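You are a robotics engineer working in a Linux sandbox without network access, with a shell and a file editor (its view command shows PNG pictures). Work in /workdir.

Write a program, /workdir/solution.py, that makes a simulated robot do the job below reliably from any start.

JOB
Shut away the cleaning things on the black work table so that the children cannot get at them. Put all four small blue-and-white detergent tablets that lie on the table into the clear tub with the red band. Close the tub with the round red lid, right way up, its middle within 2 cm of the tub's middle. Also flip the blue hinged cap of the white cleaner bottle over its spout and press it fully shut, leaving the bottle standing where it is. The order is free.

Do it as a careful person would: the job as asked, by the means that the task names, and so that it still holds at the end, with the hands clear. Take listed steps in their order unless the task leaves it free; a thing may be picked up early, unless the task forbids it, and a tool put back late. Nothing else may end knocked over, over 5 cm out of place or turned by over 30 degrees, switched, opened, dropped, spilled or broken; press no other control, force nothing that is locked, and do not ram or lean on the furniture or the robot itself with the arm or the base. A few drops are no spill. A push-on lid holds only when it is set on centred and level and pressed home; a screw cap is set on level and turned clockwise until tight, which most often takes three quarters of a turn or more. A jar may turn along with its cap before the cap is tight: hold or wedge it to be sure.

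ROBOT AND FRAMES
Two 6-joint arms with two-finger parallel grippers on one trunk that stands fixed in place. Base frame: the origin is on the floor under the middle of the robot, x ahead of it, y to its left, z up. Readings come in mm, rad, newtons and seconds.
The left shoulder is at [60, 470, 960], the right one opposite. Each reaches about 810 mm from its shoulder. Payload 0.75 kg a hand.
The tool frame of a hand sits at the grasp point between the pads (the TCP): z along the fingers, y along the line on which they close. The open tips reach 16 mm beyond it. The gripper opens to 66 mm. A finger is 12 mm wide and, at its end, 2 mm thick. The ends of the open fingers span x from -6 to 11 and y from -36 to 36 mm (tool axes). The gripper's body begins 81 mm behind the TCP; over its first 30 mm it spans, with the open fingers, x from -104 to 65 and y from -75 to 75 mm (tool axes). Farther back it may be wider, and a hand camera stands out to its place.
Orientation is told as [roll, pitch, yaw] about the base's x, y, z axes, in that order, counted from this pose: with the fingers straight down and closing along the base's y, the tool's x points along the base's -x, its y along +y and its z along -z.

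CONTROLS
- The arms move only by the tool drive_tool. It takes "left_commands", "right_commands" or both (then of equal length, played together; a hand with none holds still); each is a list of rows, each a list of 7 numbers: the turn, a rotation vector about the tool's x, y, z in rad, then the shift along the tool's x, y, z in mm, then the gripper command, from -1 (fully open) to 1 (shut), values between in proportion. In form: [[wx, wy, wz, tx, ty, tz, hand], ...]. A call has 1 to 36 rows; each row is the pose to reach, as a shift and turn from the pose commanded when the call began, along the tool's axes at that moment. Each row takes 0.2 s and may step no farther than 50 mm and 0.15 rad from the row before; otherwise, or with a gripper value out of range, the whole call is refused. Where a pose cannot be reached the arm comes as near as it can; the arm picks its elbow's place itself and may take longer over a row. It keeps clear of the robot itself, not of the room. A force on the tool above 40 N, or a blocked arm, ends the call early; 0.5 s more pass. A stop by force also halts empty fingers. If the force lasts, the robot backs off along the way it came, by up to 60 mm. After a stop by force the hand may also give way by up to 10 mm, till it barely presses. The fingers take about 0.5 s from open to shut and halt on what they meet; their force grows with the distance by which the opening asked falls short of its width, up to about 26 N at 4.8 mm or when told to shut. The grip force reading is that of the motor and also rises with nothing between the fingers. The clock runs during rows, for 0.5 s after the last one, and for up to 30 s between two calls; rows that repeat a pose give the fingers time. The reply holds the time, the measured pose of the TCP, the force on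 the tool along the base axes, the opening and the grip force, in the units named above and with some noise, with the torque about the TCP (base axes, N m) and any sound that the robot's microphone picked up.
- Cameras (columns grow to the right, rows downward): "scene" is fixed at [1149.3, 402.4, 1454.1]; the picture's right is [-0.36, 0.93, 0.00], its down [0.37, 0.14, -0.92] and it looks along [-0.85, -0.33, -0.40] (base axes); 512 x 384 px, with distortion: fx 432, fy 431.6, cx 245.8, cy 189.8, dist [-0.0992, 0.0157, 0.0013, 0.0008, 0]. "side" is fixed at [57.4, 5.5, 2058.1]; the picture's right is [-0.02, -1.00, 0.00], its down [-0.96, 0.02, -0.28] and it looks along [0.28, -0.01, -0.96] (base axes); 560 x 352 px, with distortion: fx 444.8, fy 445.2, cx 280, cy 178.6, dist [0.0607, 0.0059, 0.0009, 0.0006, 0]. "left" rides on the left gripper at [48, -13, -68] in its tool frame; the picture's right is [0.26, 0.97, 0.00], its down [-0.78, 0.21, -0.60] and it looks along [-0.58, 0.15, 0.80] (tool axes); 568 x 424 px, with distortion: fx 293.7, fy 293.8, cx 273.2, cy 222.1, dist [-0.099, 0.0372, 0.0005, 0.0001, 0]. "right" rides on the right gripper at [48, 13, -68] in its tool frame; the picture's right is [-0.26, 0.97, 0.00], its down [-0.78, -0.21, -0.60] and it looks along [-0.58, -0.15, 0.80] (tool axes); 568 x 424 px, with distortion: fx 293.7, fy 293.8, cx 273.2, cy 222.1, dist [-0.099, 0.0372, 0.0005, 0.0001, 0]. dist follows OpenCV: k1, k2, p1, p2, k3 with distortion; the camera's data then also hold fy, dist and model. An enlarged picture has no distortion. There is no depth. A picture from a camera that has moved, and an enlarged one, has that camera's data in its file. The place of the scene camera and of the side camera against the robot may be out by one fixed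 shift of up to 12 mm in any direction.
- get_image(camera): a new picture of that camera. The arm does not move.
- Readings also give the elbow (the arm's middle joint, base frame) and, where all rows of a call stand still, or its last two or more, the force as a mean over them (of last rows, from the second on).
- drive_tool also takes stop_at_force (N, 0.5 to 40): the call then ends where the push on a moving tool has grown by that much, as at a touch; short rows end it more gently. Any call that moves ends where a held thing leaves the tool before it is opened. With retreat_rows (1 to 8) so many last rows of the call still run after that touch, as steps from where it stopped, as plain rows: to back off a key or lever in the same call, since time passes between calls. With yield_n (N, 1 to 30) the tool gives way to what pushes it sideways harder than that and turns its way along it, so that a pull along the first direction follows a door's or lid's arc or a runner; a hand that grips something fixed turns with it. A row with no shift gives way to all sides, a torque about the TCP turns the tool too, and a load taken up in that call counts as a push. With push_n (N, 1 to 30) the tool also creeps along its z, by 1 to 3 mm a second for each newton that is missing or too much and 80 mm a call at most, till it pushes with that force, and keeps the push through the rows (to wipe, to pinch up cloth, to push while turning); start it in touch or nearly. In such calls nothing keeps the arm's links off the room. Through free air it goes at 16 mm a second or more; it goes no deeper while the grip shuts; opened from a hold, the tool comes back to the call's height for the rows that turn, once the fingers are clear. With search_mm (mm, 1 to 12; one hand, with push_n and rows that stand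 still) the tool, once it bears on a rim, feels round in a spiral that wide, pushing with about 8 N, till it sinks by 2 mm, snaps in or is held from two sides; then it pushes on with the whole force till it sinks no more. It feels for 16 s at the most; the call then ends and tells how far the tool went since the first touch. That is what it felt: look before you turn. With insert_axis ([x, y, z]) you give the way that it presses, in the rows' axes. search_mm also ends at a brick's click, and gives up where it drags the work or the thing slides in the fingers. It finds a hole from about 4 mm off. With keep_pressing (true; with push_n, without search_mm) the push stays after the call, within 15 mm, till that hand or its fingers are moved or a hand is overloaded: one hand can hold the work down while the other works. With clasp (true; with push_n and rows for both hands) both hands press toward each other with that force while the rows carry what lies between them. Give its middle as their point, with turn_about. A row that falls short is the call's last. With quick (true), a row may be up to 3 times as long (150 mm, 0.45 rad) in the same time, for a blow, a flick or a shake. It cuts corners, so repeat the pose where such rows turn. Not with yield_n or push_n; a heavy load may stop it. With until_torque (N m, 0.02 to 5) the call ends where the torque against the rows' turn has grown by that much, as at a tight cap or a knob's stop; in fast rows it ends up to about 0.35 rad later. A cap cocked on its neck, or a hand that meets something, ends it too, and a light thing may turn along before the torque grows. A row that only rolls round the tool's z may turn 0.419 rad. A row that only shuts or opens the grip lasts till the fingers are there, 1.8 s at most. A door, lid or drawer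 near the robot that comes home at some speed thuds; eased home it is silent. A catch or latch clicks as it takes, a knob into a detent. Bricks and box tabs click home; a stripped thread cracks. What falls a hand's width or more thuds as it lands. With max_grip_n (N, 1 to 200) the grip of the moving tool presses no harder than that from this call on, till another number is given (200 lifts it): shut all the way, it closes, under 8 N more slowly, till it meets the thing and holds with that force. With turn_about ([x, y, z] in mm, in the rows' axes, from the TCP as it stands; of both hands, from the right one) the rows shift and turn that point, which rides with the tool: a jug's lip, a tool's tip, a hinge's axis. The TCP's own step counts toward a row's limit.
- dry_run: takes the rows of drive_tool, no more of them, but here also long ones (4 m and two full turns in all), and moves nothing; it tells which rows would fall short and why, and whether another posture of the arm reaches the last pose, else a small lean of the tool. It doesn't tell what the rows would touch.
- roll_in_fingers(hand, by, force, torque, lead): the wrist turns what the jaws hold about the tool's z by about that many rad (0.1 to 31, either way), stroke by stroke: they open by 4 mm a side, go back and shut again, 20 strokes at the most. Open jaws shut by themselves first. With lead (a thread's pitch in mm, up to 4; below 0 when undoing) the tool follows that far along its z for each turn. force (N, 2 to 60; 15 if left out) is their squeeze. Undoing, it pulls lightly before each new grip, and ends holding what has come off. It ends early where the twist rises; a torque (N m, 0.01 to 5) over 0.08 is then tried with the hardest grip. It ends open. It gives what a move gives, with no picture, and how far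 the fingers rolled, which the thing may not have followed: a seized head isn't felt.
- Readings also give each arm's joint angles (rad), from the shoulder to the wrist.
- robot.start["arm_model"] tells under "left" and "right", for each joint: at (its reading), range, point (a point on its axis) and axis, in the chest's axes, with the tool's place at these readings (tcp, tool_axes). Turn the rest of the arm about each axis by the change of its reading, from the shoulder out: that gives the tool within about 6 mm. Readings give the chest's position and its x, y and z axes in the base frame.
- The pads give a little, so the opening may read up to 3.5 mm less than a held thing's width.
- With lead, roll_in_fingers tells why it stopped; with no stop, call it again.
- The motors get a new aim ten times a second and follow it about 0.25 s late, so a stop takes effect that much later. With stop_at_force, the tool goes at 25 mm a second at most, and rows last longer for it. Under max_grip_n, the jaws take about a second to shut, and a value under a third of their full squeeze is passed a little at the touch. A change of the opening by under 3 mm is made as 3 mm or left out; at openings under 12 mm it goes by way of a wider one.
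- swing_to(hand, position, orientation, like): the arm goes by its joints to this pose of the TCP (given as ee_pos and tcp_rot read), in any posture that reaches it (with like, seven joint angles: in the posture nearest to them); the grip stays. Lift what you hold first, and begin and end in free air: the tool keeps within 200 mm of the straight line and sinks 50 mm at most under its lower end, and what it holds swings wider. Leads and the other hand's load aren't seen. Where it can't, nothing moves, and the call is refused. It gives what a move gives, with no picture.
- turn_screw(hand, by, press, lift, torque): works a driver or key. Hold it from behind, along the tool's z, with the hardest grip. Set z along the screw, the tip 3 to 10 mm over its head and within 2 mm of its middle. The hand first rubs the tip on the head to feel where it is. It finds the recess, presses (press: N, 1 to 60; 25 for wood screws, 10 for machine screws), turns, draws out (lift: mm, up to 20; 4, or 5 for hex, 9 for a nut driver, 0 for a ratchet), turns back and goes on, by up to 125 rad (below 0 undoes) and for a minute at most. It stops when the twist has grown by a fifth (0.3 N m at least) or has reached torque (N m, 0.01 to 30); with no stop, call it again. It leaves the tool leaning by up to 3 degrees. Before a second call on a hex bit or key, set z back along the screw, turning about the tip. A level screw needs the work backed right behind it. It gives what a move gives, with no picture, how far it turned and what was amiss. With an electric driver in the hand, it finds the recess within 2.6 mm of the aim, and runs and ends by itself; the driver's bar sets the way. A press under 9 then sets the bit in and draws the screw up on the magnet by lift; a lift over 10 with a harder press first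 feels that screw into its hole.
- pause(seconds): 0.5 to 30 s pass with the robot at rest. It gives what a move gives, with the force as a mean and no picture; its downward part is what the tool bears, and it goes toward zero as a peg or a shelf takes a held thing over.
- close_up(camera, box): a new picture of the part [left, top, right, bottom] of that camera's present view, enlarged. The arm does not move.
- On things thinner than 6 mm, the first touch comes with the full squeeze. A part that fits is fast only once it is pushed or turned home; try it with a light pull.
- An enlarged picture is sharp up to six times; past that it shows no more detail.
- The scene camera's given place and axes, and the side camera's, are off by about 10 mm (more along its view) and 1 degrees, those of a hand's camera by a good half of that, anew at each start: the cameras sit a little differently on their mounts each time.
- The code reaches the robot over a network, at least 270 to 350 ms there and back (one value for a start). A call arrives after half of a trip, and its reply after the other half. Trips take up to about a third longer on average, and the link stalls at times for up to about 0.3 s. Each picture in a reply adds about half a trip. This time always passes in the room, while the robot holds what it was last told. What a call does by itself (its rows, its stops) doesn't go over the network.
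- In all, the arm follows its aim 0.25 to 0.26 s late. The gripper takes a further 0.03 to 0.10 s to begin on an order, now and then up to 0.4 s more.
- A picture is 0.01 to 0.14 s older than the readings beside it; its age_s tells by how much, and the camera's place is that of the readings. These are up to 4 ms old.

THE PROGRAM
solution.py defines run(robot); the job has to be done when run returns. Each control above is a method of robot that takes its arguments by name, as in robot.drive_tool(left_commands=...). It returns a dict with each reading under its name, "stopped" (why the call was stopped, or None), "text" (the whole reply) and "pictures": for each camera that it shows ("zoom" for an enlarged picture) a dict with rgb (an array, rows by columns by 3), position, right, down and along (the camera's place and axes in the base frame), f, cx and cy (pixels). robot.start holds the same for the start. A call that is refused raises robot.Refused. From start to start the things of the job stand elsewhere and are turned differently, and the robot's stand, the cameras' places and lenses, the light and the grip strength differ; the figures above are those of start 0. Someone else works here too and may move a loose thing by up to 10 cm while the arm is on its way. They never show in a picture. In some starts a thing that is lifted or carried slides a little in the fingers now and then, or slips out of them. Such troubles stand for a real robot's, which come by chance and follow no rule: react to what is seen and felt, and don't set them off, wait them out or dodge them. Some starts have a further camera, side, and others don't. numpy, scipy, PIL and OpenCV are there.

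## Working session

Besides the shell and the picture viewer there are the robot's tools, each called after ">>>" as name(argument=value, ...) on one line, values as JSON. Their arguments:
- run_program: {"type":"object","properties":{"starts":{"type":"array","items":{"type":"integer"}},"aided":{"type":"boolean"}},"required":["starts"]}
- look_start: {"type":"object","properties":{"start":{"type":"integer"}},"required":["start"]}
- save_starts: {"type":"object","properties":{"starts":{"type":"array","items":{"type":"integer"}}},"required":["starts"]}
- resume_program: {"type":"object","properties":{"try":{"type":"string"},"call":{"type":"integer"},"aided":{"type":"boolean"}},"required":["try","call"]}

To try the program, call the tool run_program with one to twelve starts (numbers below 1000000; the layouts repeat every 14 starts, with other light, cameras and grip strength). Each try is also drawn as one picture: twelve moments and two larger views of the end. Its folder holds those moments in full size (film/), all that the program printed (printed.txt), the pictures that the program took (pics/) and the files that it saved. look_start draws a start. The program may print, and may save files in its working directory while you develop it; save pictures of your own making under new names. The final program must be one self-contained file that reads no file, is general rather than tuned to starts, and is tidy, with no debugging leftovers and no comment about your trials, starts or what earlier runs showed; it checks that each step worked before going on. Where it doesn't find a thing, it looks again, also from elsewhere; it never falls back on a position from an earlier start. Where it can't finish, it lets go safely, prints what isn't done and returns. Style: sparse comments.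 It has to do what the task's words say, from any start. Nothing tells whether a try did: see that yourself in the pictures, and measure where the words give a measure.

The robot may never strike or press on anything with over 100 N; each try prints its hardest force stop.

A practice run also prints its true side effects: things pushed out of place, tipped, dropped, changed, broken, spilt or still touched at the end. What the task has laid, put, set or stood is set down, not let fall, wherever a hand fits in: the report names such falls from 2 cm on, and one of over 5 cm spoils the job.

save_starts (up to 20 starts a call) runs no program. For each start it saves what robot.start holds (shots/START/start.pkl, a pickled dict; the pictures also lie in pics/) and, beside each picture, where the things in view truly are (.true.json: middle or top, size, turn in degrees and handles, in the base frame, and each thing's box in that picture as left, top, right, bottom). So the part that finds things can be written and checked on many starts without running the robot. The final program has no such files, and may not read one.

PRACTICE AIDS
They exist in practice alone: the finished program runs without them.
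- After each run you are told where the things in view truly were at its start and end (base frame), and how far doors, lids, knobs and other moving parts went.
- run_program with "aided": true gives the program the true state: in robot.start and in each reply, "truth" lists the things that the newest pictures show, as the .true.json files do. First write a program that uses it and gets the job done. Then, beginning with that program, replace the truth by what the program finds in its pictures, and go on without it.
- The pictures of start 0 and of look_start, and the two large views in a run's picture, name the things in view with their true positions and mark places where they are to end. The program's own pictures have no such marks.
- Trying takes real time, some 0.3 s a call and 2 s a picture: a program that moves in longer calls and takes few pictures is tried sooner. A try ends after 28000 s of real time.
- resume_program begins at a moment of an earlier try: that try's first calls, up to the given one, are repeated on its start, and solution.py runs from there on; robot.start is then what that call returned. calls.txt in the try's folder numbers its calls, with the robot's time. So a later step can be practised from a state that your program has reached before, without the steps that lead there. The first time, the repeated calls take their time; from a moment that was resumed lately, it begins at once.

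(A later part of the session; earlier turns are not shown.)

```bash
cd /workdir; cat src/a_core.py src/b_calib.py
```

```text
"""Put the detergent tablets into the tub, lid the tub and snap the cleaner's cap shut.

Lengths are in mm and angles in rad, in the base frame. The arms first calibrate
themselves from their hand cameras; all later steps are planned on what those see.
"""
import contextlib
import itertools
import re
from collections import namedtuple

import cv2
import numpy as np
from scipy import linalg, ndimage, optimize, sparse
from scipy.sparse import csgraph
from scipy.spatial import ConvexHull
from scipy.spatial.transform import Rotation

DEG = np.pi / 180
UP = np.array([0.0, 0.0, 1.0])

UPPER_ARM, FOREARM, HAND = np.array([59.55, 0.0, 300.0]), 300.0, 199.8
TIP = np.array([2.5, 0.0, 16.0])
FULL_OPEN = 66.0
# Corners of one finger in tool axes, with y counted from its pad.
FINGER = np.array([(x, y, z) for z, xs, ys in ((16, (-4, 9), (0, 2)), (-35, (-22, 25), (4, 23)),
                                                (-58, (-27, 30), (6, 27))) for x in xs for y in ys], float)
EMPTY = np.zeros((0, 3))
PARKED = np.array([0.0, -0.337, 1.583, 0.0, 1.901, 0.0])


# What a hand holds, and the ways down to where it lay and out from there.
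Hold = namedtuple("Hold", "name jaws way_down way_out")


class Failure(Exception):
    """A step could not be done."""


# ---------------------------------------------------------------- geometry

def rot_y(a):
    c, s = np.cos(a), np.sin(a)
    return np.array([[c, 0, s], [0, 1, 0], [-s, 0, c]])


def rot_z(a):
    c, s = np.cos(a), np.sin(a)
    return np.array([[c, -s, 0], [s, c, 0], [0, 0, 1]])


def rot_exp(w):
    return Rotation.from_rotvec(w).as_matrix()


def rot_log(rot):
    return Rotation.from_matrix(rot).as_rotvec()


def heading(a):
    """Level unit vector(s) at the given azimuth."""
    return np.stack([np.cos(a), np.sin(a), np.zeros_like(a)], -1)


def azimuth(v):
    return np.arctan2(v[1], v[0])


def flat_dist(a, b):
    return np.hypot(a[..., 0] - b[..., 0], a[..., 1] - b[..., 1])


def hand_rot(az, tilt, roll):
    """Tool axes with the fingers raised by tilt from straight down toward az."""
    return rot_z(az) @ rot_y(np.pi - tilt) @ rot_z(roll)


def tool_axes(angles):
    return Rotation.from_euler("xyz", angles).as_matrix() * [-1, 1, -1]


def sum_by(index, values, count):
    total = np.zeros((count, *values.shape[1:]))
    np.add.at(total, index, values)
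    return total


def camera_axes(picture):
    u, _, vt = np.linalg.svd(np.column_stack([picture[k] for k in ("right", "down", "along")]))
    return u @ vt


# ---------------------------------------------------------------- arms

class Arm:
    """One arm. Joint vectors are as the motors read them; poses are the true ones."""

    # joint offsets (6), base shift (3), base tilt (3), camera shift (3), camera turn (3)
    ERROR_SIZE = np.repeat([1.0 * DEG, 3 * DEG, 2.0, 0.4 * DEG, 6.0, 0.5 * DEG], 3)

    def __init__(self, robot, side):
        self.robot, self.side = robot, side
        start = robot.start
        model = start["arm_model"][side]
        self.sign = np.sign(model["axis"][0][2])
        self.shoulder = np.add(start["chest position"], model["point"][1])
        self.limits = np.delete(model["range"], 2, axis=0).T
        self.set_errors(np.zeros(18))
        self.read(start)
        self.command, self.aim = self.q.copy(), self.q.copy()
        self.drift, self.lead = np.zeros(6), np.zeros(6)
        self.grip, self.held, self.load, self.other, self.clicks = FULL_OPEN, None, EMPTY, None, 0
        tcp, axes = self.nominal(self.q)
        picture = start["pictures"][side]
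        self.mount = axes.T @ (picture["position"] - tcp), axes.T @ camera_axes(picture)

    def set_errors(self, errors):
        self.errors = errors
        self.base_rot = rot_exp(errors[9:12])
        self.mount_rot = rot_exp(errors[15:18])

    def read(self, reply):
        self.q = np.delete(reply[self.side + "_joint angles"], 2)
        self.q = self.match(np.array(reply[self.side + "_ee_pos"]), tool_axes(reply[self.side + "_tcp_rot"]))
        self.opening = reply[self.side + "_opening"]
        self.force = np.array(reply[self.side + "_ft_force"])

    def chain(self, q):
        """Elbow, wrist and TCP from the shoulder, and the tool axes."""
        upper = rot_z(self.sign * q[0]) @ rot_y(q[1])
        fore = upper @ rot_y(q[2])
        axes = fore @ rot_z(self.sign * q[3]) @ rot_y(q[4]) @ rot_z(self.sign * q[5])
        elbow = upper @ UPPER_ARM
        wrist = elbow + FOREARM * fore[:, 2]
        return np.array([elbow, wrist, wrist + HAND * axes[:, 2]]), axes

    def nominal(self, q):
        points, axes = self.chain(q)
        return points[2] + self.shoulder, axes

    def match(self, tcp, axes):
        """The joints close to the last reading that give this nominal pose."""
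        def gap(q):
            at, frame = self.nominal(q)
            return np.r_[at - tcp, 300 * rot_log(frame @ axes.T)]

        q = self.q.copy()
        slope = np.array([gap(q + 1e-4 * unit) - gap(q) for unit in np.eye(6)]).T * 1e4
        for _ in range(3):
            q -= np.linalg.solve(slope.T @ slope + 100 * np.eye(6), slope.T @ gap(q))
        return q

    def skeleton(self, q):
        points, axes = self.chain(q + self.errors[:6])
        return points @ self.base_rot.T + self.shoulder + self.errors[6:9], self.base_rot @ axes

    def pose(self, q=None):
        points, axes = self.skeleton(self.q if q is None else q)
        return points[2], axes

    def tip(self, q=None):
        tcp, axes = self.pose(q)
        return tcp + axes @ TIP

    def camera(self, q):
        tcp, axes = self.pose(q)
        return tcp + axes @ (self.mount[0] + self.errors[12:15]), axes @ self.mount_rot @ self.mount[1]

    def invert(self, tcp, axes, bend, slack=0.0):
        """Joints for a pose given from the shoulder; bend is the sign of the wrist's pitch."""
        wrist = tcp - HAND * axes[:, 2]
        upper, reach = np.linalg.norm(UPPER_ARM), np.linalg.norm(wrist)
        if not 100 < reach < upper + FOREARM - slack:
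            return None
        waist = azimuth(wrist)
        lean = np.arccos(wrist[2] / reach) - np.arccos(
            (upper ** 2 + reach ** 2 - FOREARM ** 2) / (2 * upper * reach))
        fold = np.arccos((reach ** 2 - upper ** 2 - FOREARM ** 2) / (2 * upper * FOREARM))
        crook = np.arctan2(UPPER_ARM[0], UPPER_ARM[2])
        m = (rot_z(waist) @ rot_y(lean + fold)).T @ axes
        return np.array([self.sign * waist, lean - crook, fold + crook,
                         self.sign * np.arctan2(bend * m[1, 2], bend * m[0, 2]),
                         bend * np.arccos(np.clip(m[2, 2], -1, 1)),
                         self.sign * np.arctan2(bend * m[2, 1], -bend * m[2, 0])])

    def solve(self, tip, axes, bend=1, slack=1.0):
        """Joints that bring the point between the fingertips to tip, or None."""
        tcp = tip - axes @ TIP - self.shoulder - self.errors[6:9]
        q = self.invert(self.base_rot.T @ tcp, self.base_rot.T @ axes, bend, 8 * slack)
        if q is None:
            return None
        q -= self.errors[:6]
        margin = 0.08 * slack
        return q if np.all((q > self.limits[0] + margin) & (q < self.limits[1] - margin)) else None

    def trace(self, start, poses, step=8.0, slack=0.6):
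        """Joint targets from the joints start on straight lines through the poses, or None."""
        if start is None:
            return None
        path = [start]
        for tip, axes in poses:
            origin, frame = self.tip(path[-1]), self.pose(path[-1])[1]
            turn = rot_log(axes @ frame.T)
            count = int(max(np.linalg.norm(tip - origin), 120 * np.linalg.norm(turn)) / step) + 1
            for share in np.arange(1, count + 1) / count:
                q = self.solve(origin + share * (tip - origin), rot_exp(share * turn) @ frame, np.sign(start[4]), slack)
                if q is None or np.abs(q - path[-1]).max() > 0.05 + step / 40:
                    return None
                path.append(q)
        return path

    def between(self, a, b, step):
        """Joint vectors from a (left out) to b, close enough together to be rows."""
        poses = [self.nominal(a + (b - a) * t) for t in np.linspace(0, 1, 9)]
        pace = max(max(np.linalg.norm(v[0] - u[0]) / step, np.linalg.norm(rot_log(u[1].T @ v[1])) / 0.13)
                   for u, v in zip(poses, poses[1:]))
        count = max(1, int(np.ceil(8 * pace)))
        return [a + (b - a) * k / count for k in range(1, count + 1)]

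    def send(self, commands, rest=0, step=45.0, retries=3, **options):
        """Play joint commands as rows of drive_tool; returns whether all were run.

        The joints' friction alone can trip the force limit, so such a stop is followed by slow retries.
        """
        stops = [self.command, *np.clip(commands, self.limits[0] + 0.01, self.limits[1] - 0.01)]
        commands = [q for a, b in zip(stops, stops[1:]) for q in self.between(a, b, step)] + stops[-1:] * rest
        for first in range(0, len(commands), 36):
            origin, frame = self.nominal(self.command)
            rows = []
            for q in commands[first:first + 36]:
                tcp, axes = self.nominal(q)
                row = [*rot_log(frame.T @ axes), *frame.T @ (tcp - origin), 1 - 2 * self.grip / FULL_OPEN]
                rows.append([float(v) for v in row])
            reply = self.robot.drive_tool(**{self.side + "_commands": rows}, **options)
            stopped = reply["stopped"] or "out of reach" in reply["text"]
            self.clicks += "click" in reply["text"]
            readings = self.robot.pause(seconds=1.5) if stopped and self.held else reply
            self.read(readings)
            self.other.read(readings)
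            self.command = self.q.copy() if stopped else q
            for arm in (self, self.other):
                if arm.held and arm.opening < 6:
                    name, arm.held, arm.load, self.aim = arm.held.name, None, EMPTY, self.q.copy()
                    raise Failure("the %s slipped out" % name)
            if stopped:
                tripped = re.search(r"stopped in row (\d+).*force on the tool passed", reply["text"])
                if tripped and retries:
                    return self.send(commands[first + int(tripped[1]) - 1:], 0, 10.0, retries - 1, **options)
                self.aim, self.drift, self.lead = self.q.copy(), np.zeros(6), np.zeros(6)
                return False
        return True

    def softness(self, q):
        """How far friction lets each joint trail its motor, and how far it sags."""
        lever = np.linalg.norm([0, 0.6, 0.4] @ self.chain(q)[0][:, :2]) / 460
        return (np.array([0.1, max(lever, 0.5), 0.42, 0.14, 0.18, 0.15]) * DEG,
                np.array([0.15, lever, -0.1, -0.4, 0.2, 0.15]) * DEG + self.drift)

    def follow(self, path, free=True, **options):
        """Run through joint targets, leading each motor by its play.

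        A free move, which touches nothing, also corrects the estimate of the sag.
        """
        commands = []
        for before, q in zip([self.q if free else self.aim, *path], path):
            play, sag = self.softness(q)
            self.lead = np.clip(self.lead + 4 * (q - before), -play, play)
            commands.append(q - sag + self.lead)
        if not self.send(commands, **options):
            return False
        self.aim = path[-1]
        if free:
            error = self.q - self.aim
            self.lead = np.where(np.abs(self.lead) < play, np.clip(self.lead - error, -play, play), self.lead)
            self.drift = np.clip(self.drift + 0.5 * (self.q - self.command + self.lead - sag), -2 * DEG, 2 * DEG)
        return True

    def miss(self):
        return self.tip() - self.tip(self.aim)

    def settle(self, tolerance=2.0):
        for _ in range(5):
            if np.linalg.norm(self.miss()) < tolerance or not self.follow([self.aim]):
                break

    def glide(self, tip, axes=None, step=8.0, **options):
        """Move the fingertips along a straight line."""
        path = self.trace(self.aim, [(tip, self.pose(self.aim)[1] if axes is None else axes)], step, 0.2)
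        if path is None:
            raise Failure("the %s arm cannot reach that far" % self.side)
        return self.follow(path[1:], **options)

    def approach(self, path, last=3):
        """Run through a path that touches nothing, and end on its last target."""
        if not (self.follow(path[1:-last]) and self.follow(path[-last:])):
            raise Failure("the %s hand met something" % self.side)

    def back_out(self, path):
        """Retrace a path to its start from wherever the arm is on it."""
        nearest = np.abs(np.subtract(path, self.q)).max(1).argmin()
        return self.follow(path[nearest::-1], free=False)

    def set_grip(self, width, **options):
        if width != self.grip:
            self.grip = width
            self.send([self.command], rest=2, **options)

    def release(self, width):
        self.held, self.load = None, EMPTY
        self.set_grip(width)

    def look(self):
        return View(self, self.robot.get_image(camera=self.side)["pictures"][self.side])


# ---------------------------------------------------------------- pictures

class View:
    """A picture of a hand camera, placed through the calibration of its arm."""

    def __init__(self, arm, picture):
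        self.arm, self.rgb, self.opening, self.maps = arm, picture["rgb"], arm.opening, None
        self.focal = np.array([picture["f"], picture.get("fy", picture["f"])])
        self.middle = np.array([picture["cx"], picture["cy"]])
        self.dist = np.array(picture.get("dist", np.zeros(5)), float)
        self.q = arm.q.copy()
        self.place()

    def place(self):
        self.eye, self.axes = self.arm.camera(self.q)

    def normalise(self, pixels):
        matrix = np.array([[self.focal[0], 0, self.middle[0]], [0, self.focal[1], self.middle[1]], [0, 0, 1]])
        return cv2.undistortPoints(np.float64(pixels).reshape(-1, 1, 2), matrix, self.dist).reshape(-1, 2)

    def project(self, points):
        """Pixels of the points; far outside the picture for those behind the camera."""
        local = (points - self.eye) @ self.axes
        depth = np.maximum(local[..., 2], 1e-3)
        x, y = np.clip(local[..., 0] / depth, -3, 3), np.clip(local[..., 1] / depth, -3, 3)
        k1, k2, p1, p2 = self.dist[:4]
        r2 = np.minimum(x * x + y * y, 2.5)
        gain = 1 + r2 * (k1 + k2 * r2)
        u = x * gain + 2 * p1 * x * y + p2 * (r2 + 2 * x * x)
        v = y * gain + 2 * p2 * x * y + p1 * (r2 + 2 * y * y)
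        return np.stack([u, v], -1) * self.focal + self.middle

    def prepare(self):
        """Colour maps of the picture, blanked where the hand's own fingers show."""
        height, width = self.rgb.shape[:2]
        grid = np.stack(np.meshgrid(np.arange(1.5, width, 4), np.arange(1.5, height, 4)), -1)
        tcp, axes = self.arm.pose(self.q)
        eye = (self.eye - tcp) @ axes
        rays = np.c_[self.normalise(grid), np.ones(grid.size // 2)] @ self.axes.T @ axes
        hidden = np.zeros(len(rays), bool)
        for flip in (-1, 1):
            faces = ConvexHull((FINGER + [0, self.opening / 2, 0]) * [1, flip, 1]).equations
            rate = rays @ faces[:, :3].T
            reach = (2 - faces[:, 3] - faces[:, :3] @ eye) / rate
            hidden |= np.where(rate < 0, reach, 0).max(1) < np.where(rate > 0, reach, np.inf).min(1)
        hidden = cv2.resize(np.uint8(hidden).reshape(grid.shape[:2]), (width, height)) > 0
        rgb = cv2.GaussianBlur(np.float32(self.rgb) / 255, (0, 0), 0.7)
        plain = (np.ptp(rgb, axis=2) < 0.25 * rgb.max(2)) & (rgb.max(2) < 0.9) & (rgb.min(2) > 0.1)
        cast = np.median(rgb[plain] / rgb[plain].mean(1, keepdims=True), axis=0) if plain.any() else 1
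        red, green, blue = np.moveaxis(rgb / cast, 2, 0)
        blueness = (blue - np.maximum(red, green)) / (blue + 0.15)
        self.maps = {"white": blue, "red": (red - np.maximum(green, blue)) / (red + 0.15), "warm": -blueness,
                     "blue": np.maximum(blueness, 0), "cool": (blue - red) / (blue + 0.15), "dark": -red}
        for image in self.maps.values():
            image[hidden] = np.nan

    def at(self, colour, pixels):
        """The colour map at the pixels; NaN where it shows nothing."""
        if self.maps is None:
            self.prepare()
        return ndimage.map_coordinates(self.maps[colour], [pixels[..., 1], pixels[..., 0]], order=1, cval=np.nan)


# ---------------------------------------------------------------- calibration

SURVEY = np.array([
    (-0.24, -0.10, 1.19, 1.04, 1.93, 1.04), (0.19, 0.21, 0.66, 0.71, 1.90, 2.34),
    (-0.06, 0.04, 0.87, 0.38, 1.67, 2.87), (0.47, 0.38, 0.65, 0.88, 1.59, 2.36),
    (1.00, 0.14, 0.75, 0.12, 1.75, 2.42), (0.74, -0.19, 1.24, 0.17, 1.18, 2.00),
    (1.33, -0.40, 1.57, -1.20, 1.58, -1.53), (1.33, 0.10, 1.10, -1.19, 1.84, -2.51),
    (1.19, 0.37, 0.66, -0.85, 1.94, -2.33), (0.20, -0.26, 1.03, -0.14, 1.96, -1.67)])


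def find_tracks(views):
    """Features seen in three or more views: (track, view, normalised place) of each sighting."""
    sift = cv2.SIFT_create(1500, contrastThreshold=0.015)
    places, marks = [], []
    for view in views:
        gray = np.uint8(255 * (cv2.cvtColor(view.rgb, cv2.COLOR_RGB2GRAY) / 255) ** 0.6)
        keys, mark = sift.detectAndCompute(gray, None)
        places.append(view.normalise([key.pt for key in keys]))
        marks.append(np.sqrt(mark / mark.sum(1, keepdims=True)))
    first = np.cumsum([0] + [len(p) for p in places])
    links = []
    for i, j in itertools.combinations(range(len(views)), 2):
        gap = 2 - 2 * marks[i] @ marks[j].T
        best, second = np.partition(gap, 1, axis=1)[:, :2].T
        a = np.flatnonzero(best < 0.56 * second)
        b = gap[a].argmin(1)
        moved = np.linalg.norm(places[i][a] - places[j][b], axis=1) > 0.01
        a, b = a[moved], b[moved]
        if len(a) < 25:
            continue
        _, fits = cv2.findEssentialMat(places[i][a], places[j][b], np.eye(3), cv2.USAC_MAGSAC, 0.999, 0.0035)
        if fits is not None and np.count_nonzero(fits) >= 20:
            links.append(np.c_[first[i] + a, first[j] + b][fits.ravel() > 0])
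    if not links:
        raise Failure("the hand cameras show too little to calibrate on")
    seen = np.c_[np.repeat(np.arange(len(views)), np.diff(first)), np.vstack(places)]
    seen, same = np.unique(seen, axis=0, return_inverse=True)
    links = same.ravel()[np.vstack(links)]
    graph = sparse.coo_matrix((np.ones(len(links)), links.T), (len(seen), len(seen)))
    track = csgraph.connected_components(graph, directed=False)[1]
    length = np.bincount(track)
    distinct = np.bincount(np.unique(np.c_[track, seen[:, 0]], axis=0)[:, 0].astype(int))
    keep = ((length >= 3) & (length == distinct))[track]
    return np.unique(track[keep], return_inverse=True)[1], seen[keep, 0].astype(int), seen[keep, 1:]


def camera_slopes(arm, views):
    """How the turn and place of each view's camera change with the errors of its arm."""
    errors, slopes = arm.errors, []
    for change in np.diag(0.01 * arm.ERROR_SIZE):
        arm.set_errors(errors + change)
        moved = [arm.camera(view.q) for view in views]
        slopes.append([np.r_[rot_log(axes @ view.axes.T), eye - view.eye] * (view.arm is arm) * 100
                       for view, (eye, axes) in zip(views, moved)])
    arm.set_errors(errors)
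    return np.reshape(slopes, (18, -1)).T


def calibrate(arms, views):
    """Bundle adjustment of the arms' errors. Returns the well-fixed feature points."""
    track, seen_by, place = find_tracks(views)
    count, size = track.max() + 1, 6 * len(views)
    anchor = np.unique(track, return_index=True)[1]
    anchor_eye = np.array([view.eye for view in views])[seen_by[anchor]]
    anchor_axes = np.array([view.axes for view in views])[seen_by[anchor]]
    # A point is a direction from its first view and a nearness, 1 at 400 mm.
    points = np.c_[place[anchor], np.ones(count)]
    play = np.tile(np.repeat([0.05 * DEG, 0.3], 3), len(views))
    state = np.zeros(36 + size)
    rows, columns = np.broadcast_arrays(6 * seen_by[:, None, None] + np.arange(6)[:, None],
                                        3 * track[:, None, None] + np.arange(3))
    for step in range(36):
        if step % 6 == 0:
            slopes = np.hstack([camera_slopes(arm, views) for arm in arms] + [np.diag(play)])
        slack = (state[36:] * play).reshape(-1, 6)
        axes = (rot_exp(slack[:, :3]) @ [view.axes for view in views])[seen_by]
        eyes = (slack[:, 3:] + [view.eye for view in views])[seen_by]
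        rays = np.einsum("nij,nj->ni", anchor_axes, np.c_[points[:, :2], np.ones(count)])
        base = (anchor_eye[track] - eyes) / 400
        ray = rays[track] + points[track, 2:] * base
        local = np.einsum("nji,nj->ni", axes, ray)
        depth = np.maximum(local[:, 2:], 0.05)
        miss = local[:, :2] / depth - place
        by_ray = (axes[:, :, :2] - axes[:, :, 2:] * (local[:, :2] / depth)[:, None]).transpose(0, 2, 1)
        by_ray /= depth[:, None]
        by_view = np.dstack([np.cross(by_ray, ray[:, None]), -by_ray * points[track, 2, None, None] / 400])
        by_point = by_ray @ np.dstack([anchor_axes[track, :, :2], base])
        weight = 1 / (max(0.0017, 0.1 * 0.75 ** step) ** 2 + (miss ** 2).sum(1))[:, None, None]
        view_t, point_t = weight * by_view.transpose(0, 2, 1), weight * by_point.transpose(0, 2, 1)
        spread = np.linalg.inv(sum_by(track, point_t @ by_point, count) + 3 * np.eye(3))
        point_pull = sum_by(track, point_t @ miss[..., None], count)
        cross = view_t @ by_point
        coupled, reduced = (sparse.csr_matrix((m.ravel(), (rows.ravel(), columns.ravel())), (size, 3 * count))
                            for m in (cross, cross @ spread[track]))
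        stiffness = linalg.block_diag(*sum_by(seen_by, view_t @ by_view, len(views))) - reduced @ coupled.T
        pull = sum_by(seen_by, view_t @ miss[..., None], len(views)).ravel() - reduced @ point_pull.ravel()
        change = -np.linalg.solve(slopes.T @ np.asarray(stiffness) @ slopes + np.eye(len(state)),
                                  slopes.T @ pull + state)
        state += change
        points -= (spread @ (point_pull + (coupled.T @ (slopes @ change)).reshape(-1, 3, 1)))[..., 0]
        for arm, errors in zip(arms, state[:36].reshape(2, 18)):
            arm.set_errors(errors * arm.ERROR_SIZE)
        for view in views:
            view.place()
    miss = np.linalg.norm(miss, axis=1)
    if np.median(miss) > 0.003:
        raise Failure("the pictures of the hand cameras do not agree")
    nearness = np.maximum(points[:, 2], 1e-3)
    sure = (sum_by(track, miss > 0.004, count) == 0) & (400 * np.sqrt(spread[:, 2, 2]) < 3 * nearness ** 2)
    return (anchor_eye + 400 * rays / nearness[:, None])[sure]


def level_table(arms, views, points):
    """Turn the arms' frames so that the table top is level; returns its height and the points."""
    eye = min(view.eye[2] for view in views)
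    points = points[(points[:, 0] > 200) & (points[:, 0] < 750) & (points[:, 2] < eye - 100)]
    heights = np.arange(500.0, eye, 2)
    height = heights[(np.abs(points[:, 2] - heights[:, None]) < 4).sum(1).argmax()]
    middle = np.r_[np.median(points[:, :2], axis=0), 0]
    terms, plane = points - middle, np.array([0, 0, height])
    terms[:, 2] = 1
    for band in (6, 4, 3, 2, 1.5, 1.2, 1, 1):
        near = np.abs(terms @ plane - points[:, 2]) < band
        plane = np.linalg.lstsq(terms[near], points[near, 2], rcond=None)[0]
    middle[2] = plane[2]
    turn = rot_exp([-plane[1], plane[0], 0])
    for arm in arms:
        errors = arm.errors.copy()
        errors[6:9] = turn @ (arm.shoulder + errors[6:9] - middle) + middle - arm.shoulder
        errors[9:12] = rot_log(turn @ arm.base_rot)
        arm.set_errors(errors)
    for view in views:
        view.place()
    return plane[2], (points - middle) @ turn.T + middle
```

```bash
cd /workdir; cat src/c_find.py
```

```text
# ---------------------------------------------------------------- finding things

TABLET = np.array([34.0, 23.0, 16.0])
TUB_RIM, TUB_FOOT, TUB_HEIGHT, TUB_BAND, TUB_FLOOR = 68.0, 59.5, 75.0, 56.0, 4.0
LID_RADIUS, LID_FLANGE = 83.0, (5.0, 16.0)
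CAP_RADIUS, CAP_HEIGHT, CAP_SKIRT, FLAP_DEPTH, FLAP_DOWN = 20.0, 205.0, 14.0, 9.0, 45 * DEG
MAP_STEP = 2.0

Tablet = namedtuple("Tablet", "foot yaw size quality")
Cap = namedtuple("Cap", "top yaw swing")


def ring(middle, radius, rise=0.0, count=48):
    return middle + radius * heading(np.arange(count) * 2 * np.pi / count) + rise * UP


def tablet_solid(foot, yaw, size):
    """The well-lit part of a tablet: all but its lowest 4 mm."""
    corners = np.array(list(itertools.product((-0.5, 0.5), repeat=3))) * (size - [0.5, 0.5, 4])
    return corners @ rot_z(yaw).T + foot + (size[2] / 2 + 2) * UP


def tub_solid(foot):
    return np.vstack([ring(foot, TUB_FOOT, 1), ring(foot, TUB_RIM, TUB_HEIGHT)])


def lid_solid(foot):
    return np.vstack([ring(foot, LID_RADIUS, rise) for rise in LID_FLANGE])


def hinge(cap):
    return cap.top + CAP_RADIUS * heading(cap.yaw) + 2 * UP


def flap_frame(cap, swing):
    """The middle of the flap's outer face and the flap's axes."""
    axes = rot_z(cap.yaw) @ rot_y(swing)
    return hinge(cap) + axes @ [-CAP_RADIUS, 0, FLAP_DEPTH - 1.7], axes


def cap_solid(cap):
    face, axes = flap_frame(cap, cap.swing)
    return (np.vstack([ring(cap.top, CAP_RADIUS, rise) for rise in (0, -CAP_SKIRT)]),
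            face + np.vstack([ring(0, CAP_RADIUS, rise) for rise in (0, -FLAP_DEPTH)]) @ axes.T)


def outline_edges(view, solids, colour, span):
    """Distances in mm from the outline of solids[0] to the picture's edges, and their slopes."""
    depth = (solids[0].mean(0) - view.eye) @ view.axes[:, 2]
    scale = view.focal[0] / max(depth, 30)
    pixels = view.project(solids)
    hull = cv2.convexHull(np.float32(pixels[0]), returnPoints=False)[:, 0]
    corners = pixels[:, hull]
    sides = np.roll(corners, -1, axis=1) - corners
    length = np.linalg.norm(sides[0], axis=1) + 1e-9
    along = np.interp(np.arange(0.5, 60) / 60 * length.sum(), np.r_[0, np.cumsum(length)], np.arange(len(hull) + 1))
    side = along.astype(int)
    spots = corners[:, side] + (along - side)[:, None] * sides[:, side]
    outward = (sides[0] / length[:, None])[side, ::-1] * [1, -1]
    reach = max(2.0, span * scale)
    steps = np.arange(-reach - 1, reach + 1.01, 0.5)
    profile = view.at(colour, spots[0][:, None] + steps[:, None] * outward[:, None])
    drop = profile[:, :-4] - profile[:, 4:]
    shown = np.isfinite(drop).all(1) & (depth > 30)
    drop, steps = drop[shown], steps[2:-2]
    peak = drop.max(1, keepdims=True, initial=0)
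    nearby = np.abs(steps - steps[(drop * (1 - 0.4 * np.abs(steps) / reach)).argmax(1), None]) <= 1
    weight = np.maximum(drop - 0.5 * peak, 1e-6) * nearby
    offset = np.where(peak[:, 0] > 0.08, (weight * steps).sum(1) / weight.sum(1), np.nan)
    slope = ((spots[1:] - spots[0]) * outward).sum(2).T[shown]
    return offset / scale, slope / scale, np.full(len(offset), max(0.5, 0.7 / scale))


def fit_outline(views, solid, guess, colour, spans=(6, 4, 3, 2, 2), freedom=20.0):
    """Fit the convex part(s) solid(*state) to the pictures.

    Returns the state, the share of the visible outline that lies on an edge, and
    how many whole outlines were visible.
    """
    state = np.array(guess, float)
    for span in spans:
        shapes = [solid(*trial) for trial in state + np.vstack([np.zeros(len(state)), 0.01 * np.eye(len(state))])]
        parts = zip(*shapes) if isinstance(shapes[0], tuple) else [shapes]
        found = [outline_edges(view, np.array(part), colour, span) for part in parts for view in views]
        offset, slope, noise = (np.concatenate(column) for column in zip(*found))
        edge = np.isfinite(offset)
        if edge.sum() < 12:
            return state, 0.0, len(offset) / 60
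        miss, slope, change = offset[edge], 100 * slope[edge], np.zeros(len(state))
        for tolerance in np.geomspace(span, 0.5, 5):
            weight = 1 / (tolerance ** 2 + noise[edge] ** 2 + (miss - slope @ change) ** 2)
            hold = np.broadcast_to(10 / np.square(freedom), state.shape)
            change = np.linalg.solve(slope.T * weight @ slope + np.diag(hold),
                                     slope.T * weight @ miss + hold * (guess - state))
        state += change
    return state, np.sum(np.abs(miss - slope @ change) < 2 * noise[edge]) / len(offset), len(offset) / 60


def quantile(layers, share):
    """A quantile across the layers, leaving out what they don't show."""
    stack = np.sort(layers, axis=0)
    rank = (share * (np.isfinite(stack).sum(0) - 1)).astype(int)
    return np.take_along_axis(stack, rank[None], 0)[0]


def colour_at(views, colour, points, share=0.5):
    return quantile([view.at(colour, view.project(points)) for view in views], share)


def level_grid(area, height, step=MAP_STEP):
    xs, ys = (np.arange(low, high, step) for low, high in zip(*area))
    return np.stack(np.meshgrid(xs, ys, height, indexing="ij"), -1)[:, :, 0]


def area_round(spot, radius):
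    return spot[:2] - radius, spot[:2] + radius


def ring_mean(image, inner, outer):
    """Mean of a map between two radii round each cell; NaN where too little is seen."""
    half = np.arange(-int(outer / MAP_STEP), int(outer / MAP_STEP) + 1) * MAP_STEP
    radius = np.hypot(*np.meshgrid(half, half))
    kernel = np.float32((radius >= inner) & (radius <= outer))
    total, seen = (cv2.filter2D(np.float32(layer), -1, kernel / kernel.sum(), borderType=cv2.BORDER_CONSTANT)
                   for layer in (np.nan_to_num(image), np.isfinite(image)))
    return np.where(seen > 0.35, total / np.maximum(seen, 0.01), np.nan)


def peaks(grid, score, least, apart, count):
    score = np.nan_to_num(score)
    top = (score == ndimage.maximum_filter(score, 2 * int(apart / MAP_STEP) + 1)) & (score > least)
    return grid[top][np.argsort(-score[top])[:count]]


def fit_tablet(views, foot, yaw):
    """A tablet close to this place, flat or on its side; its quality is the outline's support."""
    fits = [(*fit_outline(views, lambda x, y, arc: tablet_solid(np.array([x, y, foot[2]]), arc / 20, size),
                          (*foot[:2], 20 * yaw), "white", (5, 3, 2)), size) for size in (TABLET, TABLET[[0, 2, 1]])]
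    (x, y, arc), support, seen, size = max(fits, key=lambda fit: fit[1])
    return Tablet(np.array([x, y, foot[2]]), arc / 20, size, support * (seen > 0.6))


def find_tablets(views, area, level):
    """The tablets that lie at this level, the surest first."""
    grid = level_grid(area, level + 12)
    white = colour_at(views, "white", grid, 0.3)
    rim = np.array([(12, 7, 0), (12, -7, 0), (-12, 7, 0), (-12, -7, 0), (14, 0, 0), (-14, 0, 0)])
    yaws = np.arange(0, np.pi, 10 * DEG)
    turned = np.array([np.vstack([rim, rim[:4] * [0.4, 2.1, 1]]) @ rot_z(yaw).T for yaw in yaws])
    tablets = []
    for spot in peaks(grid, ring_mean(white, 0, 10) - ring_mean(white, 22, 28), 0.15, 16, 16):
        probe = np.nan_to_num(colour_at(views, "white", spot + turned, 0.3))
        yaw = yaws[(probe[:, :6].mean(1) - probe[:, 6:].mean(1)).argmax()]
        foot, yaw, size, support = fit_tablet(views, np.r_[spot[:2], level], yaw)
        border = np.clip(ring(0, 30), -size / 2, size / 2)
        top, around = (foot + size[2] * UP + offsets @ rot_z(yaw).T
                       for offsets in (0.6 * border, border + ring(0, 9, -size[2] / 2)))
        bright = np.nan_to_num(colour_at(views, "white", top)).mean()
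        tint = np.nan_to_num(colour_at(views, "red", top)).mean()
        bare = (colour_at(views, "white", around, 0.3) < 0.75 * bright) & (colour_at(views, "red", around) < 0.15)
        DEBUG.append((foot, support, tint, bare.mean(), size))
        quality = support + bare.mean()
        if quality > 1.45 and tint < 0.06 and all(flat_dist(foot, t.foot) > 14 for t in tablets):
            tablets.append(Tablet(foot, yaw, size, quality))
    return sorted(tablets, key=lambda tablet: -tablet.quality)


def find_packed(view, tub, known):
    """The tablets on the floor of the tub, apart from the known ones."""
    floor = tub[2] + TUB_FLOOR
    grid = level_grid(area_round(tub, TUB_FOOT), floor + TABLET[2] / 2)
    pixels = view.project(grid)
    cool = np.where(flat_dist(grid, tub) < TUB_FOOT - 5, view.at("cool", pixels), np.nan)
    if np.isnan(cool).all():
        return []
    marked = ndimage.binary_closing(cool > np.nanpercentile(cool, 30) + 0.08)
    for foot, yaw, size, _ in known:
        sides = ConvexHull(view.project(tablet_solid(foot - 4 * UP, yaw, size + [6, 6, 5]))).equations
        marked &= (pixels @ sides[:, :2].T + sides[:, 2]).max(-1) > 0
    labels, count = ndimage.label(ndimage.binary_opening(marked, iterations=2))
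    blobs = [grid[labels == label + 1, :2] for label in range(count)]
    return [Tablet(np.r_[cells.mean(0), floor], azimuth(np.linalg.eigh(np.cov(cells.T))[1][:, 1]), TABLET, 1.0)
            for cells in blobs if len(cells) * MAP_STEP ** 2 > 0.6 * TABLET[0] * TABLET[1]]


def fit_round(views, solid, colour, spot, play=0.1):
    """Fit a round thing close to the spot; play is how freely its rim may rise and dip."""
    def placed(x, y, z, a, b):
        return solid(np.zeros(3)) @ rot_exp([a / 80, b / 80, 0]).T + [x, y, z]

    state, support, seen = fit_outline(views, placed, (*spot, 0, 0), colour, (12, 7, 4, 3, 2),
                                       np.array([20, 20, 2 + play, play, play]))
    DEBUG.append((state, support, seen))
    return state[:3], support * (abs(state[2] - spot[2]) < 10 + 2 * play), seen


def fit_standing(views, solid, colour, spots, least, play=0.1):
    """The foot of the round thing that fits best close to one of the spots, or None."""
    best = None
    for spot in spots:
        place, support, seen = fit_round(views, solid, colour, spot, play)
        if support > least and seen > 0.15:
            least, best = support, np.r_[place[:2], spot[2]]
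    return best


def find_tub(views, area, level):
    """The middle of the tub's foot, or None."""
    grid = level_grid(area, level, 2 * MAP_STEP)
    bands = []
    for view in views:
        facing = np.arctan2(*(view.eye - grid)[..., 1::-1].transpose(2, 0, 1))
        wall = grid + (TUB_RIM - 3) * heading(facing + np.linspace(-1, 1, 5)[:, None, None])
        band, below, within = (view.at("red", view.project(points)) for points in (
            wall + TUB_BAND * UP, 0.9 * wall + 0.1 * grid, 0.2 * wall + 0.8 * grid + TUB_HEIGHT * UP))
        bright = view.at("white", view.project(grid + 40 * UP))
        bands.append(np.minimum((band - np.abs(below) - np.abs(within)).mean(0), bright))
    return fit_standing(views, tub_solid, "white", peaks(grid, quantile(bands, 0.7), 0.05, 8, 4), 0.5)


def find_again(views, solid, colour, spot, least, play=0.1, radius=112):
    """The foot of a round thing at the spot or, less readily, near it; or None."""
    starts = level_grid(area_round(spot, radius), spot[2], 16.0).reshape(-1, 3)
    best = None
    for start in sorted(starts[flat_dist(starts, spot) <= radius], key=lambda start: flat_dist(start, spot)):
        place, support, seen = fit_round(views, solid, colour, start, play)
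        merit = support - 0.001 * flat_dist(place, spot) / np.clip(seen, 0.01, 1)
        if merit > least:
            least, best = merit, np.r_[place[:2], spot[2]]
        if merit > 0.7:
            break
    NOTE("   again", colour, None if best is None else best - spot, least)
    return best


def find_lid(views, area, level, play=0.1):
    """The middle of the underside of the lid if it is at this level, or None."""
    grid = level_grid(area, level + 14)
    red = colour_at(views, "red", grid)
    spots = peaks(grid, ring_mean(red, 55, 80) - ring_mean(red, 87, 100), 0.1, 40, 4)
    return fit_standing(views, lid_solid, "red", spots - 14 * UP, 0.55, play)


def find_bottle(views, area, level):
    """A first estimate of the cleaner's cap, taken to be open; or None."""
    grid = level_grid(area, level + CAP_HEIGHT - 10)
    blue = colour_at(views, "blue", grid, 0.4)
    yaws = np.arange(0, 2 * np.pi, 5 * DEG)
    best, cap = 0.2, None
    for spot in peaks(grid, ring_mean(blue, 0, 18) - ring_mean(blue, 24, 34), 0.12, 16, 5):
        foot = np.r_[spot[:2], level]
        body = np.nan_to_num(colour_at(views, "white", ring(foot, 14, 8), 0.3)).mean()
        flaps = np.array([ring(spot + 38 * heading(yaw), 12, 20, 12) for yaw in yaws])
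        flap = np.nan_to_num(colour_at(views, "blue", flaps, 0.4)).mean(1)
        DEBUG.append((spot, body, flap.max()))
        if body + flap.max() > best:
            best = body + flap.max()
            cap = Cap(foot + CAP_HEIGHT * UP, azimuth(np.maximum(flap - 0.6 * flap.max(), 0) @ heading(yaws)), 150 * DEG)
    return cap


def fit_cap(views, guess):
    """The cap and its flap close to the guess, or None."""
    best, cap = 0.55, None
    for first in (150, 110, 70, 35, 8):
        def solid(x, y, z, yaw, swing):
            parts = cap_solid(Cap(np.array([x, y, z]), yaw / 40, swing / 40))
            return parts if first > 20 else np.vstack(parts)

        state, support, seen = fit_outline(views, solid, (*guess.top, 40 * guess.yaw, 40 * first * DEG), "blue",
                                           (9, 6, 4, 3, 2, 2), np.array([20, 20, 3, 10 if first > 45 else 0.3, 40]))
        DEBUG.append((state, support, seen))
        if support > best and seen > 0.6:
            best, cap = support, Cap(state[:3], state[3] / 40, state[4] / 40)
    return cap


def find_clutter(views, area, level):
    """What else stands on the table: the top and the map of each layer of its visual hull."""
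    layers, solid = [], True
    for height, top in ((8, 32), (60, 90)):
        grid = level_grid(area, level + height, 2 * MAP_STEP)
        seen = [view.project(grid) for view in views]
        showy = [np.maximum(view.at("white", at) - 0.55, view.at("warm", at) - 0.2) for view, at in zip(views, seen)]
        solid = solid & ndimage.binary_opening((quantile(showy, 0.15) > 0) & (np.isfinite(showy).sum(0) > 2))
        layers.append((level + top, grid, solid))
    return layers


def find_edge(views, points, level):
    """The table's near edge: a point on it and its level normal, pointing onto the table."""
    on_top = points[np.abs(points[:, 2] - level) < 1.5]
    nearest = np.percentile(on_top[:, 0], 2)
    grid = level_grid(((nearest - 120, -250), (nearest + 25, 450)), level, 1.0)[:, ::5]
    shades = np.array([view.at("white", view.project(grid)) for view in views])
    step = np.abs(np.log((shades[:, 4:] + 0.1) / (shades[:, :-4] + 0.1)))
    step, grid = np.minimum(np.nan_to_num(quantile(step, 0.5)), 0.3), grid[2:-2]
    rows, columns = np.indices(step.shape)
    slants = np.tan(np.arange(-6, 6.01, 0.1) * DEG)
    middle = grid[0, :, 1].mean()
    score = np.array([ndimage.map_coordinates(step, [rows + slant * (grid[..., 1] - middle), columns], order=1).mean(1)
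                      for slant in slants])
    best, row = np.unravel_index(score.argmax(), score.shape)
    DEBUG.append((nearest, score[best]))
    return np.array([grid[row, 0, 0], middle, level]), heading(-np.arctan(slants[best]))
DEBUG = []
```

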